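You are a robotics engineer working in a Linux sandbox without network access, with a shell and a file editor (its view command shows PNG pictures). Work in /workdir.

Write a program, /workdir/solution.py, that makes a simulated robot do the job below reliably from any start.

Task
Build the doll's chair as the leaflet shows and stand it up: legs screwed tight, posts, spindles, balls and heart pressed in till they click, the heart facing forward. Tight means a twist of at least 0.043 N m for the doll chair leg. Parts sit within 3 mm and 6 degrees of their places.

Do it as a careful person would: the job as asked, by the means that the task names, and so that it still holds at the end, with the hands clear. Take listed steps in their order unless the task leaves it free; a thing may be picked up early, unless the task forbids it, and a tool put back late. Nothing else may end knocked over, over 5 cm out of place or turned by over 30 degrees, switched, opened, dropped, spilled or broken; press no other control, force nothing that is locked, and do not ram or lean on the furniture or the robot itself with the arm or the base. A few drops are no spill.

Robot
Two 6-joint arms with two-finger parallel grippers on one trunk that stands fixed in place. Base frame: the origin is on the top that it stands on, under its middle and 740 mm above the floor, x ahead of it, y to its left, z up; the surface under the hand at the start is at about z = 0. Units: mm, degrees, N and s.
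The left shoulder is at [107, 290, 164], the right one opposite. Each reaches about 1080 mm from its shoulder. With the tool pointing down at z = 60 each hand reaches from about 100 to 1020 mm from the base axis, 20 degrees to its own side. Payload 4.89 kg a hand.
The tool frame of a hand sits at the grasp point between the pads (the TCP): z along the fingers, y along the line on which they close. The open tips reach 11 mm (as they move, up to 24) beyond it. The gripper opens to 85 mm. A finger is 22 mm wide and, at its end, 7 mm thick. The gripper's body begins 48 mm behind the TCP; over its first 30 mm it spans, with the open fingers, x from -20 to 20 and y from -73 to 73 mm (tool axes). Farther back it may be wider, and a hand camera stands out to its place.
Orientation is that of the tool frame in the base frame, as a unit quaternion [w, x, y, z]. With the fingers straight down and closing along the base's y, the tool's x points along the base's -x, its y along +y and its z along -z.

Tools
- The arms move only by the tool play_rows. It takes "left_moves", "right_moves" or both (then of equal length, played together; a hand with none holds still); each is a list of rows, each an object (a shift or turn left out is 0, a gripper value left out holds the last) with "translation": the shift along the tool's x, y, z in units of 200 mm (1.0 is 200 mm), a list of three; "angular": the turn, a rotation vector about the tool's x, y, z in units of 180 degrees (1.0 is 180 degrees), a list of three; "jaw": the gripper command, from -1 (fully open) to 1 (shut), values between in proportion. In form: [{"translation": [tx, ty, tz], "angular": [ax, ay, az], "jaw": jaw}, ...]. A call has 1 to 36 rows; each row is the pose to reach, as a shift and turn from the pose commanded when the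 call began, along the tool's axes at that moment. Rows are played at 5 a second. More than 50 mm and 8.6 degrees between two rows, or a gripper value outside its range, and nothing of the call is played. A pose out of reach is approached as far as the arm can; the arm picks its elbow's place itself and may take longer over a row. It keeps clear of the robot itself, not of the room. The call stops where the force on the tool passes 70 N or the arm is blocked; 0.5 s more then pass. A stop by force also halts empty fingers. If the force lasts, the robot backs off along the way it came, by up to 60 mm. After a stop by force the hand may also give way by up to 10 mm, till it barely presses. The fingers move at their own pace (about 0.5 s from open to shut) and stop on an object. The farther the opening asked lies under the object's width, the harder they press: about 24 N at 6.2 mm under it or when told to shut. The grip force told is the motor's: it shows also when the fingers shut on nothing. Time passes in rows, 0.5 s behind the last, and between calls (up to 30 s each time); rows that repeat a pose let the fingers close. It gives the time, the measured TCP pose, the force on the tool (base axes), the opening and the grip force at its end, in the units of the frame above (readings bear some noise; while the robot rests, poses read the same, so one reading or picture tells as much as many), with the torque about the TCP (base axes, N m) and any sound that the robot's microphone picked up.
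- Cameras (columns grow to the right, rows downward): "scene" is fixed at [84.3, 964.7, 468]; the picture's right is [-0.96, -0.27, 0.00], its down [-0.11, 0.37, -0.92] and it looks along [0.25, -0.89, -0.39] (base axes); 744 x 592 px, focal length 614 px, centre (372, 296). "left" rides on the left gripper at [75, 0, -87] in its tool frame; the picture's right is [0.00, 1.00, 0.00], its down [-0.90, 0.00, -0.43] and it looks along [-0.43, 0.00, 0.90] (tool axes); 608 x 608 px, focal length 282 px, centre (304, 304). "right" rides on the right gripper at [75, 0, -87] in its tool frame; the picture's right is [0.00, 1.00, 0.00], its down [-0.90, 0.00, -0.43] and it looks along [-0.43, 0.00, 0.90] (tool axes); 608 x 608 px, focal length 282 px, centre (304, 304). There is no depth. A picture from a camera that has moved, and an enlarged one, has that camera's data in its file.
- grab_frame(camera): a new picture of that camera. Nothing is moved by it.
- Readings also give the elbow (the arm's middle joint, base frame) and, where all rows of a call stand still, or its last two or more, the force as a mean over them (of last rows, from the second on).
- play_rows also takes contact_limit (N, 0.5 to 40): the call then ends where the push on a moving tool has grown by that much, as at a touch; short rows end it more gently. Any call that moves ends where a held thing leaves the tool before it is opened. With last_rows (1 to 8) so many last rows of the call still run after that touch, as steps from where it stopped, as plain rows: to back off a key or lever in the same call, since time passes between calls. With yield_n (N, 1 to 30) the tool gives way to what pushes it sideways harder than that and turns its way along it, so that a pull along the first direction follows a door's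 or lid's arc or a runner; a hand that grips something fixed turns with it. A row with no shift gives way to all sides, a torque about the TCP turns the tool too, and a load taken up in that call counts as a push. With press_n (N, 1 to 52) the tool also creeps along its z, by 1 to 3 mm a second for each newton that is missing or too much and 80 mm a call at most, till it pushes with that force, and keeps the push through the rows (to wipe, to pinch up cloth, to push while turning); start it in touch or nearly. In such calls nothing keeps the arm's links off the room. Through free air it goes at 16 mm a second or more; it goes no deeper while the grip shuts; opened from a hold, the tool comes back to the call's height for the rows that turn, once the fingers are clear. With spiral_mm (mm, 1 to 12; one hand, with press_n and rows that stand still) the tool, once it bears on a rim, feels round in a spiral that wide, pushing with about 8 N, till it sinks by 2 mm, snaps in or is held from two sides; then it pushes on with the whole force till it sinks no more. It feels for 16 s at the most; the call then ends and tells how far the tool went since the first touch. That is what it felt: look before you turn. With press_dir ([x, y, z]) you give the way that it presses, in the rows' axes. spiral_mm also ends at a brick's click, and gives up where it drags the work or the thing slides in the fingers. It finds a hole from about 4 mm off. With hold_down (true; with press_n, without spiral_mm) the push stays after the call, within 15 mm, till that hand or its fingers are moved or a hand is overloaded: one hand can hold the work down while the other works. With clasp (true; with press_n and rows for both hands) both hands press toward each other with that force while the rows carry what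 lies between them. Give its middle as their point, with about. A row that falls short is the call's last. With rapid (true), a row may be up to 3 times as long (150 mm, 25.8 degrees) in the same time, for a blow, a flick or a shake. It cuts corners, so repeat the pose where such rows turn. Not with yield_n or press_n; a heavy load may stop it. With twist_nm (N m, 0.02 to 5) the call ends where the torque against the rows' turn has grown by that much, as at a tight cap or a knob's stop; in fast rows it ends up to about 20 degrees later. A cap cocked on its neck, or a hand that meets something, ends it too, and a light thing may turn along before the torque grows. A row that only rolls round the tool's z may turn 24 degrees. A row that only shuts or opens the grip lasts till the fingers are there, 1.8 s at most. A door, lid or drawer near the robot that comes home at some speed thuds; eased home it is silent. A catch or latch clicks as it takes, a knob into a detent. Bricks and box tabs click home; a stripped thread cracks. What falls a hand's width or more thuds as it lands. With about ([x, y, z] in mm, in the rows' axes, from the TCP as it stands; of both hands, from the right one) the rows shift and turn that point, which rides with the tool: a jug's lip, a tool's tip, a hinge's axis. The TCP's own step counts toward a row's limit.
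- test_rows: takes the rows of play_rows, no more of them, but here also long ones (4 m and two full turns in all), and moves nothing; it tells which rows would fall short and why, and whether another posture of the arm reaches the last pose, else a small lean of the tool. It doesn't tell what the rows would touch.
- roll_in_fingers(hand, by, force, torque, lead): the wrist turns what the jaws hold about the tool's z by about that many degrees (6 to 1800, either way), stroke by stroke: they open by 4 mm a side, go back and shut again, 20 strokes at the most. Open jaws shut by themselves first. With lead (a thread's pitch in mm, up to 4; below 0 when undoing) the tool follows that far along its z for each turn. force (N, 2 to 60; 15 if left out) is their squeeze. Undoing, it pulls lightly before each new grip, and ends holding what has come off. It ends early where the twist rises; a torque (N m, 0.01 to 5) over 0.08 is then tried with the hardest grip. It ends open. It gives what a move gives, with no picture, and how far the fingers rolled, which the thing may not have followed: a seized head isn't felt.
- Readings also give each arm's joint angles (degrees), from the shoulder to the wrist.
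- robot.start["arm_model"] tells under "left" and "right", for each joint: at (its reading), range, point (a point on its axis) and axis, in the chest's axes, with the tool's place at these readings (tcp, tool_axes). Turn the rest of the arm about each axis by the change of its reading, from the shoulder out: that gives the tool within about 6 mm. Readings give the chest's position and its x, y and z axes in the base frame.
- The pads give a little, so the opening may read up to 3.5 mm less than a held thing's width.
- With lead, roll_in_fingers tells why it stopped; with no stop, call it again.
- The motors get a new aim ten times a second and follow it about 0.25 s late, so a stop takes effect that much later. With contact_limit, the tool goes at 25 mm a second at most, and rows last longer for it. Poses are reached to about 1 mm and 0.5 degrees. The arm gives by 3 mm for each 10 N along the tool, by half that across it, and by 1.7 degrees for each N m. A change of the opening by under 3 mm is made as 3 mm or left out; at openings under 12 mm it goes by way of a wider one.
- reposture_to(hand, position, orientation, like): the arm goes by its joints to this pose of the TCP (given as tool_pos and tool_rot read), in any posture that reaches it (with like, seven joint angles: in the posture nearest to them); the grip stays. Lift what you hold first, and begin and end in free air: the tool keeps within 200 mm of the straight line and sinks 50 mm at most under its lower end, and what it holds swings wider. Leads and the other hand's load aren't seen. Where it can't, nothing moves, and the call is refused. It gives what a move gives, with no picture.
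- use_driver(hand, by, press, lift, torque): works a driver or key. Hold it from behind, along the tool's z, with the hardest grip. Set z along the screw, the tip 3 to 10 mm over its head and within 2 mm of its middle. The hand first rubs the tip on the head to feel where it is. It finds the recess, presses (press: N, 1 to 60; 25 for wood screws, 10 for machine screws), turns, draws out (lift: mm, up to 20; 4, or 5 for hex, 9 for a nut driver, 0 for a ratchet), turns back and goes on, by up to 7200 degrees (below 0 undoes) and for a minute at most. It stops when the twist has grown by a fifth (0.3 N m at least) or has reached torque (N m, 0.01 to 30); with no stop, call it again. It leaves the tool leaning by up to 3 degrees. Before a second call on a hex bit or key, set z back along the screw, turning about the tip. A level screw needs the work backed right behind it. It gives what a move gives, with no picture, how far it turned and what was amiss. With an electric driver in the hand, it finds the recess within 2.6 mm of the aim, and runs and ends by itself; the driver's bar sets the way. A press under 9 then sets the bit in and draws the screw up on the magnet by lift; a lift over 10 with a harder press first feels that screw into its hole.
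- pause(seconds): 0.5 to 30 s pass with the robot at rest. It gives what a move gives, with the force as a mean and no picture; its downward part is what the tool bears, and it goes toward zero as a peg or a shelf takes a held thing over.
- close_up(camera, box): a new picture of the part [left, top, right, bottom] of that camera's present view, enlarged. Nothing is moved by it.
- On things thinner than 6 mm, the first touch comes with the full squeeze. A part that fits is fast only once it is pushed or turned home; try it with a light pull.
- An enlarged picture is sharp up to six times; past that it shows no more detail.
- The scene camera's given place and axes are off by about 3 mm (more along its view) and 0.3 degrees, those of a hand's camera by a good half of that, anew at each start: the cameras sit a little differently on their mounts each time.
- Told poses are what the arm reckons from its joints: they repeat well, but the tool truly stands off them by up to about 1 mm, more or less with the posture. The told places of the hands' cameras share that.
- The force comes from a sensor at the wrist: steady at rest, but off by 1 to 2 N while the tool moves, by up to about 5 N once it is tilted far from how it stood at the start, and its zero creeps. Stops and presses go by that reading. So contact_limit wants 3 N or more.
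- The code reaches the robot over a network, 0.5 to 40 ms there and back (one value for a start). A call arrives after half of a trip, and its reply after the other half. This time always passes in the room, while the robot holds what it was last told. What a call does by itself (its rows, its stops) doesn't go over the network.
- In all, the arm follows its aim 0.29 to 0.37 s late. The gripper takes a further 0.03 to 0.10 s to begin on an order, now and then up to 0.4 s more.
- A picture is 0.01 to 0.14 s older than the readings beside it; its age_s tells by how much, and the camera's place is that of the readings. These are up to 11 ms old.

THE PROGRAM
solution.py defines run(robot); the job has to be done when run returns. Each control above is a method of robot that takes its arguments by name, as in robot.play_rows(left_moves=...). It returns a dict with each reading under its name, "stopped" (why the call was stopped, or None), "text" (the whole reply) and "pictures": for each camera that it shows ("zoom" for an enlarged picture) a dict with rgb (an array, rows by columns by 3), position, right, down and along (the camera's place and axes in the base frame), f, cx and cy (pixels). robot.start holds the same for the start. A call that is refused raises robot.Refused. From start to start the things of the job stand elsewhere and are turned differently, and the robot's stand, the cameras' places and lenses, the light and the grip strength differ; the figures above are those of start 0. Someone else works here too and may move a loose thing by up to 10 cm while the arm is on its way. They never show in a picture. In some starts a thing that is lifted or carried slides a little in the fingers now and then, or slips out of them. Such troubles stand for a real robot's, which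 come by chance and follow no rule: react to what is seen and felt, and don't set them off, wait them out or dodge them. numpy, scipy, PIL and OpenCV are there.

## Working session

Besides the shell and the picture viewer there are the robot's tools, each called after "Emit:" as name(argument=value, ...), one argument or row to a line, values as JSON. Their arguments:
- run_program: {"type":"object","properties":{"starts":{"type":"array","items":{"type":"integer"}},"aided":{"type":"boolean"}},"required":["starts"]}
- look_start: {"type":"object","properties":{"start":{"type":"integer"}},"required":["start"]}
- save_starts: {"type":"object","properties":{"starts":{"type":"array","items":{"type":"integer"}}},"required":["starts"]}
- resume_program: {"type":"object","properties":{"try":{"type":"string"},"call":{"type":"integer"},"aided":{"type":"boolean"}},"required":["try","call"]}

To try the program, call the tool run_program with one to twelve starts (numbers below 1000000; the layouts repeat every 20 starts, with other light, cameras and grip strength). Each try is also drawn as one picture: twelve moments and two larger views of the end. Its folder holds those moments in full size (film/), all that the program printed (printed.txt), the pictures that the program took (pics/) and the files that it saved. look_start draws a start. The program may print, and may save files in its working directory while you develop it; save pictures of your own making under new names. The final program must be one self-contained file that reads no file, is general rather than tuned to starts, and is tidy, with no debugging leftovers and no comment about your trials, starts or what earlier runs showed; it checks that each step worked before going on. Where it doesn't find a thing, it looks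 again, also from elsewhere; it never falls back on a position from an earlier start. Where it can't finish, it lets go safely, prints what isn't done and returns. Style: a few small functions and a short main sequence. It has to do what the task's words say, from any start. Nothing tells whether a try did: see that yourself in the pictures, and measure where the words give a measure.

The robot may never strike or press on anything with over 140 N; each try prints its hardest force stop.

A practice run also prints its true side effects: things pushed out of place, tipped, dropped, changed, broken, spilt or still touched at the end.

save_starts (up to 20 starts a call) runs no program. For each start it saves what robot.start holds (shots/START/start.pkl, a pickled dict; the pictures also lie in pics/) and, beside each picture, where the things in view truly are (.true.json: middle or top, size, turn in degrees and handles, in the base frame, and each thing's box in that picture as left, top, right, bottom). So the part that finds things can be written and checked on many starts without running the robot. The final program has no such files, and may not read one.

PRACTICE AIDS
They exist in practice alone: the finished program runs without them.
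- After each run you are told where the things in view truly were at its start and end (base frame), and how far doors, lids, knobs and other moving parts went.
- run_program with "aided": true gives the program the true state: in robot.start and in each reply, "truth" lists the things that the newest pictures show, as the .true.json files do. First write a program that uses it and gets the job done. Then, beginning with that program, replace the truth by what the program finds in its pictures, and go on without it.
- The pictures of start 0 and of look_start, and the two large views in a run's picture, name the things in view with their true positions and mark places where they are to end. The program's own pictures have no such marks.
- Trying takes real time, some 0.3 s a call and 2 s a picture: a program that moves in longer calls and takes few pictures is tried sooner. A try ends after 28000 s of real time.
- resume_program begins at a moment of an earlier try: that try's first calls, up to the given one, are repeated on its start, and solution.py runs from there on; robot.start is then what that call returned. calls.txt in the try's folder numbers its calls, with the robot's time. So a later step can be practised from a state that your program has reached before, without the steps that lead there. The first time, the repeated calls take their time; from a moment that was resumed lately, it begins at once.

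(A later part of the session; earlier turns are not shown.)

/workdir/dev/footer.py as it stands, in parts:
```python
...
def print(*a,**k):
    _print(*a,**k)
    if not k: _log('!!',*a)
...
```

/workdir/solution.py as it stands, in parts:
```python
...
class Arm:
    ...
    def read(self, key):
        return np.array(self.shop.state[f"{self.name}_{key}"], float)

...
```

View /workdir/dev/m.jpg

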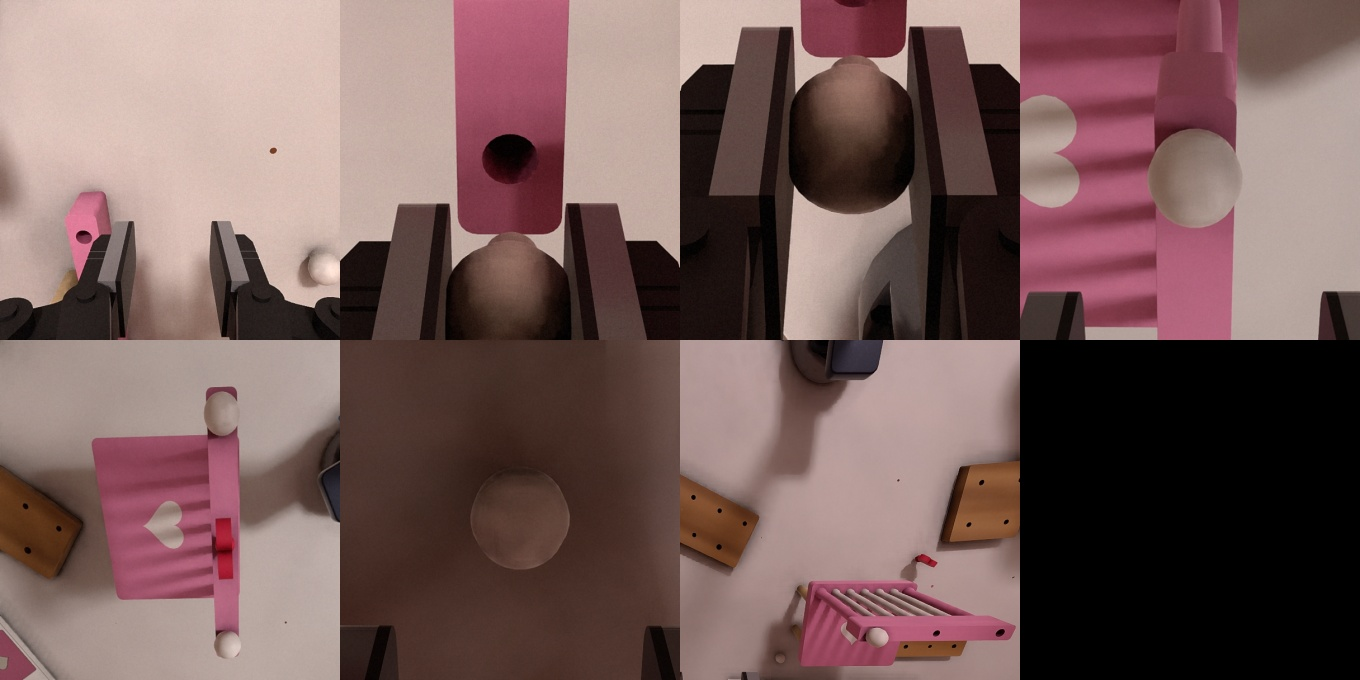

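Emit:
run_program(
  starts=[1001,1008,1014,1016,1017,1019],
)

```text
start 1001: the program ran to its end; ended at 1201 s after 645 calls; force stops 0; side effects: none; picture: runs/060_start1001/film.png
truly, at the start (base frame, mm): doll chair seat middle [341.0, 111.0, 9.0], turned 96.0 degrees; chair top rail middle [434.0, -68.0, 14.0], turned -80.0 degrees; doll chair leg middle [209.0, 304.0, 65.0], turned -78.0 degrees; doll chair leg middle [221.0, 245.0, 65.0], turned -78.0 degrees; doll chair leg middle [267.0, 316.0, 65.0], turned -78.0 degrees; doll chair leg middle [280.0, 258.0, 65.0], turned -78.0 degrees; chair back post middle [353.0, -70.0, 81.0], turned 55.0 degrees; chair back post middle [301.0, -144.0, 81.0], turned 55.0 degrees; chair spindle middle [327.0, -107.0, 79.0], turned 55.0 degrees; chair spindle middle [325.0, -23.0, 79.0], turned 55.0 degrees; chair spindle middle [299.0, -60.0, 79.0], turned 55.0 degrees; chair spindle middle [273.0, -97.0, 79.0], turned 55.0 degrees; chair spindle middle [248.0, -134.0, 79.0], turned 55.0 degrees; chair ball finial middle [359.0, 321.0, 13.0], turned 176.0 degrees; chair ball finial middle [453.0, 140.0, 13.0], turned 35.0 degrees; wooden heart middle [200.0, 96.0, 19.0], turned -75.0 degrees
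truly, at the end (base frame, mm): doll chair seat middle [171.0, -61.0, 109.0], turned 54.0 degrees; chair top rail middle [126.0, -29.0, 252.0], turned -125.0 degrees; doll chair leg middle [178.0, -133.0, 55.0], turned -114.0 degrees; doll chair leg middle [115.0, -88.0, 55.0], turned -85.0 degrees; doll chair leg middle [179.0, 1.0, 55.0], turned -127.0 degrees; chair back post middle [163.0, 23.0, 179.0], turned 55.0 degrees; chair back post middle [90.0, -80.0, 179.0], turned 55.0 degrees; chair spindle middle [151.0, 5.0, 177.0], turned 86.0 degrees; chair spindle middle [102.0, -63.0, 177.0], turned 25.0 degrees; chair spindle middle [114.0, -46.0, 177.0], turned 40.0 degrees; chair spindle middle [139.0, -12.0, 177.0], turned 86.0 degrees; chair spindle middle [126.0, -29.0, 177.0], turned -155.0 degrees; chair ball finial middle [89.0, -80.0, 271.0], turned 50.0 degrees; chair ball finial middle [162.0, 22.0, 271.0], turned -60.0 degrees; wooden heart middle [126.0, -29.0, 278.0], turned -125.0 degrees
The chair is built.

start 1008: the program ran to its end; ended at 1313 s after 688 calls; force stops 0; side effects: none; picture: runs/060_start1008/film.png
truly, at the start (base frame, mm): doll chair seat middle [340.0, 67.0, 9.0], turned 78.0 degrees; chair top rail middle [472.0, -6.0, 14.0], turned -88.0 degrees; doll chair leg middle [315.0, 356.0, 65.0], turned -78.0 degrees; doll chair leg middle [327.0, 298.0, 65.0], turned -78.0 degrees; doll chair leg middle [374.0, 368.0, 65.0], turned -78.0 degrees; doll chair leg middle [386.0, 310.0, 65.0], turned -78.0 degrees; chair back post middle [310.0, -90.0, 81.0], turned 102.0 degrees; chair back post middle [329.0, -178.0, 81.0], turned 102.0 degrees; chair spindle middle [319.0, -134.0, 79.0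], turned 102.0 degrees; chair spindle middle [257.0, -78.0, 79.0], turned 102.0 degrees; chair spindle middle [266.0, -122.0, 79.0], turned 102.0 degrees; chair spindle middle [275.0, -166.0, 79.0], turned 102.0 degrees; chair spindle middle [284.0, -211.0, 79.0], turned 102.0 degrees; chair ball finial middle [447.0, 417.0, 13.0], turned -45.0 degrees; chair ball finial middle [528.0, 335.0, 13.0], turned -140.0 degrees; wooden heart middle [506.0, 268.0, 19.0], turned 28.0 degrees
truly, at the end (base frame, mm): doll chair seat middle [340.0, 64.0, 109.0], turned 80.0 degrees; chair top rail middle [286.0, 75.0, 252.0], turned -100.0 degrees; doll chair leg middle [301.0, 15.0, 55.0], turned -56.0 degrees; doll chair leg middle [378.0, 2.0, 55.0], turned -85.0 degrees; doll chair leg middle [320.0, 124.0, 55.0], turned -70.0 degrees; chair back post middle [275.0, 12.0, 179.0], turned 79.0 degrees; chair back post middle [297.0, 136.0, 179.0], turned 80.0 degrees; chair spindle middle [293.0, 115.0, 177.0], turned 125.0 degrees; chair spindle middle [286.0, 74.0, 177.0], turned 110.0 degrees; chair spindle middle [290.0, 95.0, 177.0], turned 156.0 degrees; chair spindle middle [282.0, 53.0, 177.0], turned 109.0 degrees; chair spindle middle [279.0, 32.0, 177.0], turned 109.0 degrees; chair ball finial middle [275.0, 13.0, 271.0], turned -116.0 degrees; chair ball finial middle [298.0, 137.0, 271.0], turned 163.0 degrees; wooden heart middle [286.0, 75.0, 277.0], turned 79.0 degrees
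Trouble: the left hand met something on its way.
The chair is built.

start 1014: the program ran to its end; ended at 1199 s after 643 calls; force stops 0; side effects: none; picture: runs/060_start1014/film.png
truly, at the start (base frame, mm): doll chair seat middle [374.0, 21.0, 9.0], turned 92.0 degrees; chair top rail middle [491.0, -31.0, 14.0], turned -83.0 degrees; doll chair leg middle [285.0, 271.0, 65.0], turned -60.0 degrees; doll chair leg middle [315.0, 219.0, 65.0], turned -60.0 degrees; doll chair leg middle [337.0, 301.0, 65.0], turned -60.0 degrees; doll chair leg middle [367.0, 249.0, 65.0], turned -60.0 degrees; chair back post middle [400.0, -195.0, 81.0], turned 122.0 degrees; chair back post middle [448.0, -271.0, 81.0], turned 122.0 degrees; chair spindle middle [424.0, -233.0, 79.0], turned 122.0 degrees; chair spindle middle [346.0, -202.0, 79.0], turned 122.0 degrees; chair spindle middle [370.0, -241.0, 79.0], turned 122.0 degrees; chair spindle middle [393.0, -279.0, 79.0], turned 122.0 degrees; chair spindle middle [417.0, -317.0, 79.0], turned 122.0 degrees; chair ball finial middle [260.0, 120.0, 13.0], turned 105.0 degrees; chair ball finial middle [476.0, 136.0, 13.0], turned 48.0 degrees; wooden heart middle [431.0, 364.0, 19.0], turned 68.0 degrees
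truly, at the end (base frame, mm): doll chair seat middle [348.0, -11.0, 109.0], turned 69.0 degrees; chair top rail middle [296.0, 8.0, 252.0], turned -110.0 degrees; doll chair leg middle [301.0, -52.0, 55.0], turned -95.0 degrees; doll chair leg middle [340.0, 51.0, 55.0], turned -133.0 degrees; doll chair leg middle [374.0, -80.0, 55.0], turned -96.0 degrees; doll chair leg middle [412.0, 23.0, 55.0], turned -110.0 degrees; chair back post middle [274.0, -51.0, 179.0], turned 70.0 degrees; chair back post middle [319.0, 67.0, 179.0], turned -109.0 degrees; chair spindle middle [282.0, -31.0, 177.0], turned 160.0 degrees; chair spindle middle [289.0, -11.0, 177.0], turned 100.0 degrees; chair spindle middle [312.0, 48.0, 177.0], turned 160.0 degrees; chair spindle middle [304.0, 28.0, 177.0], turned -140.0 degrees; chair spindle middle [297.0, 8.0, 177.0], turned -140.0 degrees; chair ball finial middle [274.0, -51.0, 271.0], turned 85.0 degrees; chair ball finial middle [318.0, 67.0, 271.0], turned 16.0 degrees; wooden heart middle [296.0, 8.0, 278.0], turned 70.0 degrees
The chair is built.

start 1016: the program ran to its end; ended at 1205 s after 643 calls; force stops 0; side effects: none; picture: runs/060_start1016/film.png
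truly, at the start (base frame, mm): doll chair seat middle [381.0, 20.0, 9.0], turned 76.0 degrees; chair top rail middle [437.0, -127.0, 14.0], turned -177.0 degrees; doll chair leg middle [240.0, 291.0, 65.0], turned -70.0 degrees; doll chair leg middle [261.0, 235.0, 65.0], turned -70.0 degrees; doll chair leg middle [297.0, 312.0, 65.0], turned -70.0 degrees; doll chair leg middle [317.0, 255.0, 65.0], turned -70.0 degrees; chair back post middle [229.0, -80.0, 81.0], turned 85.0 degrees; chair back post middle [221.0, -170.0, 81.0], turned 85.0 degrees; chair spindle middle [225.0, -125.0, 79.0], turned 85.0 degrees; chair spindle middle [181.0, -54.0, 79.0], turned 85.0 degrees; chair spindle middle [177.0, -99.0, 79.0], turned 85.0 degrees; chair spindle middle [173.0, -143.0, 79.0], turned 85.0 degrees; chair spindle middle [169.0, -188.0, 79.0], turned 85.0 degrees; chair ball finial middle [503.0, 129.0, 13.0], turned -130.0 degrees; chair ball finial middle [533.0, 310.0, 13.0], turned -79.0 degrees; wooden heart middle [323.0, 143.0, 19.0], turned 104.0 degrees
truly, at the end (base frame, mm): doll chair seat middle [347.0, 16.0, 109.0], turned 79.0 degrees; chair top rail middle [294.0, 25.0, 252.0], turned -101.0 degrees; doll chair leg middle [384.0, -47.0, 55.0], turned -120.0 degrees; chair back post middle [281.0, -36.0, 179.0], turned 80.0 degrees; chair back post middle [305.0, 88.0, 179.0], turned 82.0 degrees; chair spindle middle [301.0, 67.0, 177.0], turned 95.0 degrees; chair spindle middle [293.0, 26.0, 177.0], turned 80.0 degrees; chair spindle middle [297.0, 46.0, 177.0], turned 65.0 degrees; chair spindle middle [289.0, 5.0, 177.0], turned 95.0 degrees; chair spindle middle [285.0, -15.0, 177.0], turned 95.0 degrees; chair ball finial middle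 [306.0, 87.0, 271.0], turned -173.0 degrees; chair ball finial middle [282.0, -37.0, 271.0], turned -180.0 degrees; wooden heart middle [294.0, 25.0, 277.0], turned 79.0 degrees
The chair is built.

start 1017: the program ran to its end; ended at 1321 s after 674 calls; force stops 0; side effects: none; picture: runs/060_start1017/film.png
truly, at the start (base frame, mm): doll chair seat middle [359.0, 68.0, 9.0], turned 92.0 degrees; chair top rail middle [167.0, 38.0, 14.0], turned -155.0 degrees; doll chair leg middle [163.0, 279.0, 65.0], turned -77.0 degrees; doll chair leg middle [176.0, 221.0, 65.0], turned -77.0 degrees; doll chair leg middle [222.0, 293.0, 65.0], turned -77.0 degrees; doll chair leg middle [235.0, 234.0, 65.0], turned -77.0 degrees; chair back post middle [399.0, -113.0, 81.0], turned 114.0 degrees; chair back post middle [436.0, -195.0, 81.0], turned 114.0 degrees; chair spindle middle [417.0, -154.0, 79.0], turned 114.0 degrees; chair spindle middle [344.0, -113.0, 79.0], turned 114.0 degrees; chair spindle middle [363.0, -154.0, 79.0], turned 114.0 degrees; chair spindle middle [381.0, -195.0, 79.0], turned 114.0 degrees; chair spindle middle [399.0, -236.0, 79.0], turned 114.0 degrees; chair ball finial middle [202.0, 369.0, 13.0], turned -97.0 degrees; chair ball finial middle [470.0, -7.0, 13.0], turned -52.0 degrees; wooden heart middle [369.0, 176.0, 19.0], turned -157.0 degrees
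truly, at the end (base frame, mm): doll chair seat middle [348.0, 43.0, 109.0], turned 58.0 degrees; chair top rail middle [301.0, 73.0, 252.0], turned -122.0 degrees; doll chair leg middle [359.0, -29.0, 55.0], turned -110.0 degrees; doll chair leg middle [293.0, 12.0, 55.0], turned -107.0 degrees; chair back post middle [267.0, 19.0, 179.0], turned 57.0 degrees; chair back post middle [334.0, 125.0, 179.0], turned -121.0 degrees; chair spindle middle [279.0, 36.0, 177.0], turned 147.0 degrees; chair spindle middle [301.0, 72.0, 177.0], turned 87.0 degrees; chair spindle middle [312.0, 90.0, 177.0], turned 87.0 degrees; chair spindle middle [323.0, 108.0, 177.0], turned 147.0 degrees; chair spindle middle [290.0, 54.0, 177.0], turned -153.0 degrees; chair ball finial middle [334.0, 126.0, 271.0], turned -160.0 degrees; chair ball finial middle [267.0, 19.0, 271.0], turned -112.0 degrees; wooden heart middle [301.0, 73.0, 277.0], turned -121.0 degrees
The chair is built.

start 1019: the program ran to its end; ended at 1201 s after 647 calls; force stops 0; side effects: none; picture: runs/060_start1019/film.png
truly, at the start (base frame, mm): doll chair seat middle [276.0, -5.0, 9.0], turned 85.0 degrees; chair top rail middle [388.0, 16.0, 14.0], turned -85.0 degrees; doll chair leg middle [150.0, 275.0, 65.0], turned -74.0 degrees; doll chair leg middle [167.0, 217.0, 65.0], turned -74.0 degrees; doll chair leg middle [208.0, 291.0, 65.0], turned -74.0 degrees; doll chair leg middle [225.0, 234.0, 65.0], turned -74.0 degrees; chair back post middle [199.0, -151.0, 81.0], turned 110.0 degrees; chair back post middle [230.0, -235.0, 81.0], turned 110.0 degrees; chair spindle middle [214.0, -193.0, 79.0], turned 110.0 degrees; chair spindle middle [144.0, -147.0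, 79.0], turned 110.0 degrees; chair spindle middle [160.0, -189.0, 79.0], turned 110.0 degrees; chair spindle middle [175.0, -232.0, 79.0], turned 110.0 degrees; chair spindle middle [191.0, -274.0, 79.0], turned 110.0 degrees; chair ball finial middle [305.0, 229.0, 13.0], turned -56.0 degrees; chair ball finial middle [172.0, 144.0, 13.0], turned 138.0 degrees; wooden heart middle [303.0, 137.0, 19.0], turned -130.0 degrees
truly, at the end (base frame, mm): doll chair seat middle [218.0, -11.0, 109.0], turned 50.0 degrees; chair top rail middle [177.0, 25.0, 252.0], turned -131.0 degrees; doll chair leg middle [219.0, -84.0, 55.0], turned -130.0 degrees; doll chair leg middle [160.0, -33.0, 55.0], turned -117.0 degrees; chair back post middle [136.0, -23.0, 179.0], turned 51.0 degrees; chair back post middle [217.0, 73.0, 179.0], turned 52.0 degrees; chair spindle middle [149.0, -7.0, 177.0], turned 141.0 degrees; chair spindle middle [176.0, 25.0, 177.0], turned 125.0 degrees; chair spindle middle [163.0, 9.0, 177.0], turned 81.0 degrees; chair spindle middle [190.0, 41.0, 177.0], turned 81.0 degrees; chair spindle middle [204.0, 57.0, 177.0], turned 155.0 degrees; chair ball finial middle [218.0, 73.0, 271.0], turned -6.0 degrees; chair ball finial middle [136.0, -23.0, 271.0], turned 126.0 degrees; wooden heart middle [177.0, 25.0, 277.0], turned -130.0 degrees
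The chair is built.
```

```bash
cd /workdir && cmp solution.py dev/final_059.py && echo same && python3 -c "import ast;ast.parse(open('solution.py').read());print('parses')" && wc -l solution.py && grep -nE "open\(|pickle|truth|imread|np\.load" solution.py
```

```text
same
parses
1824 solution.py
```

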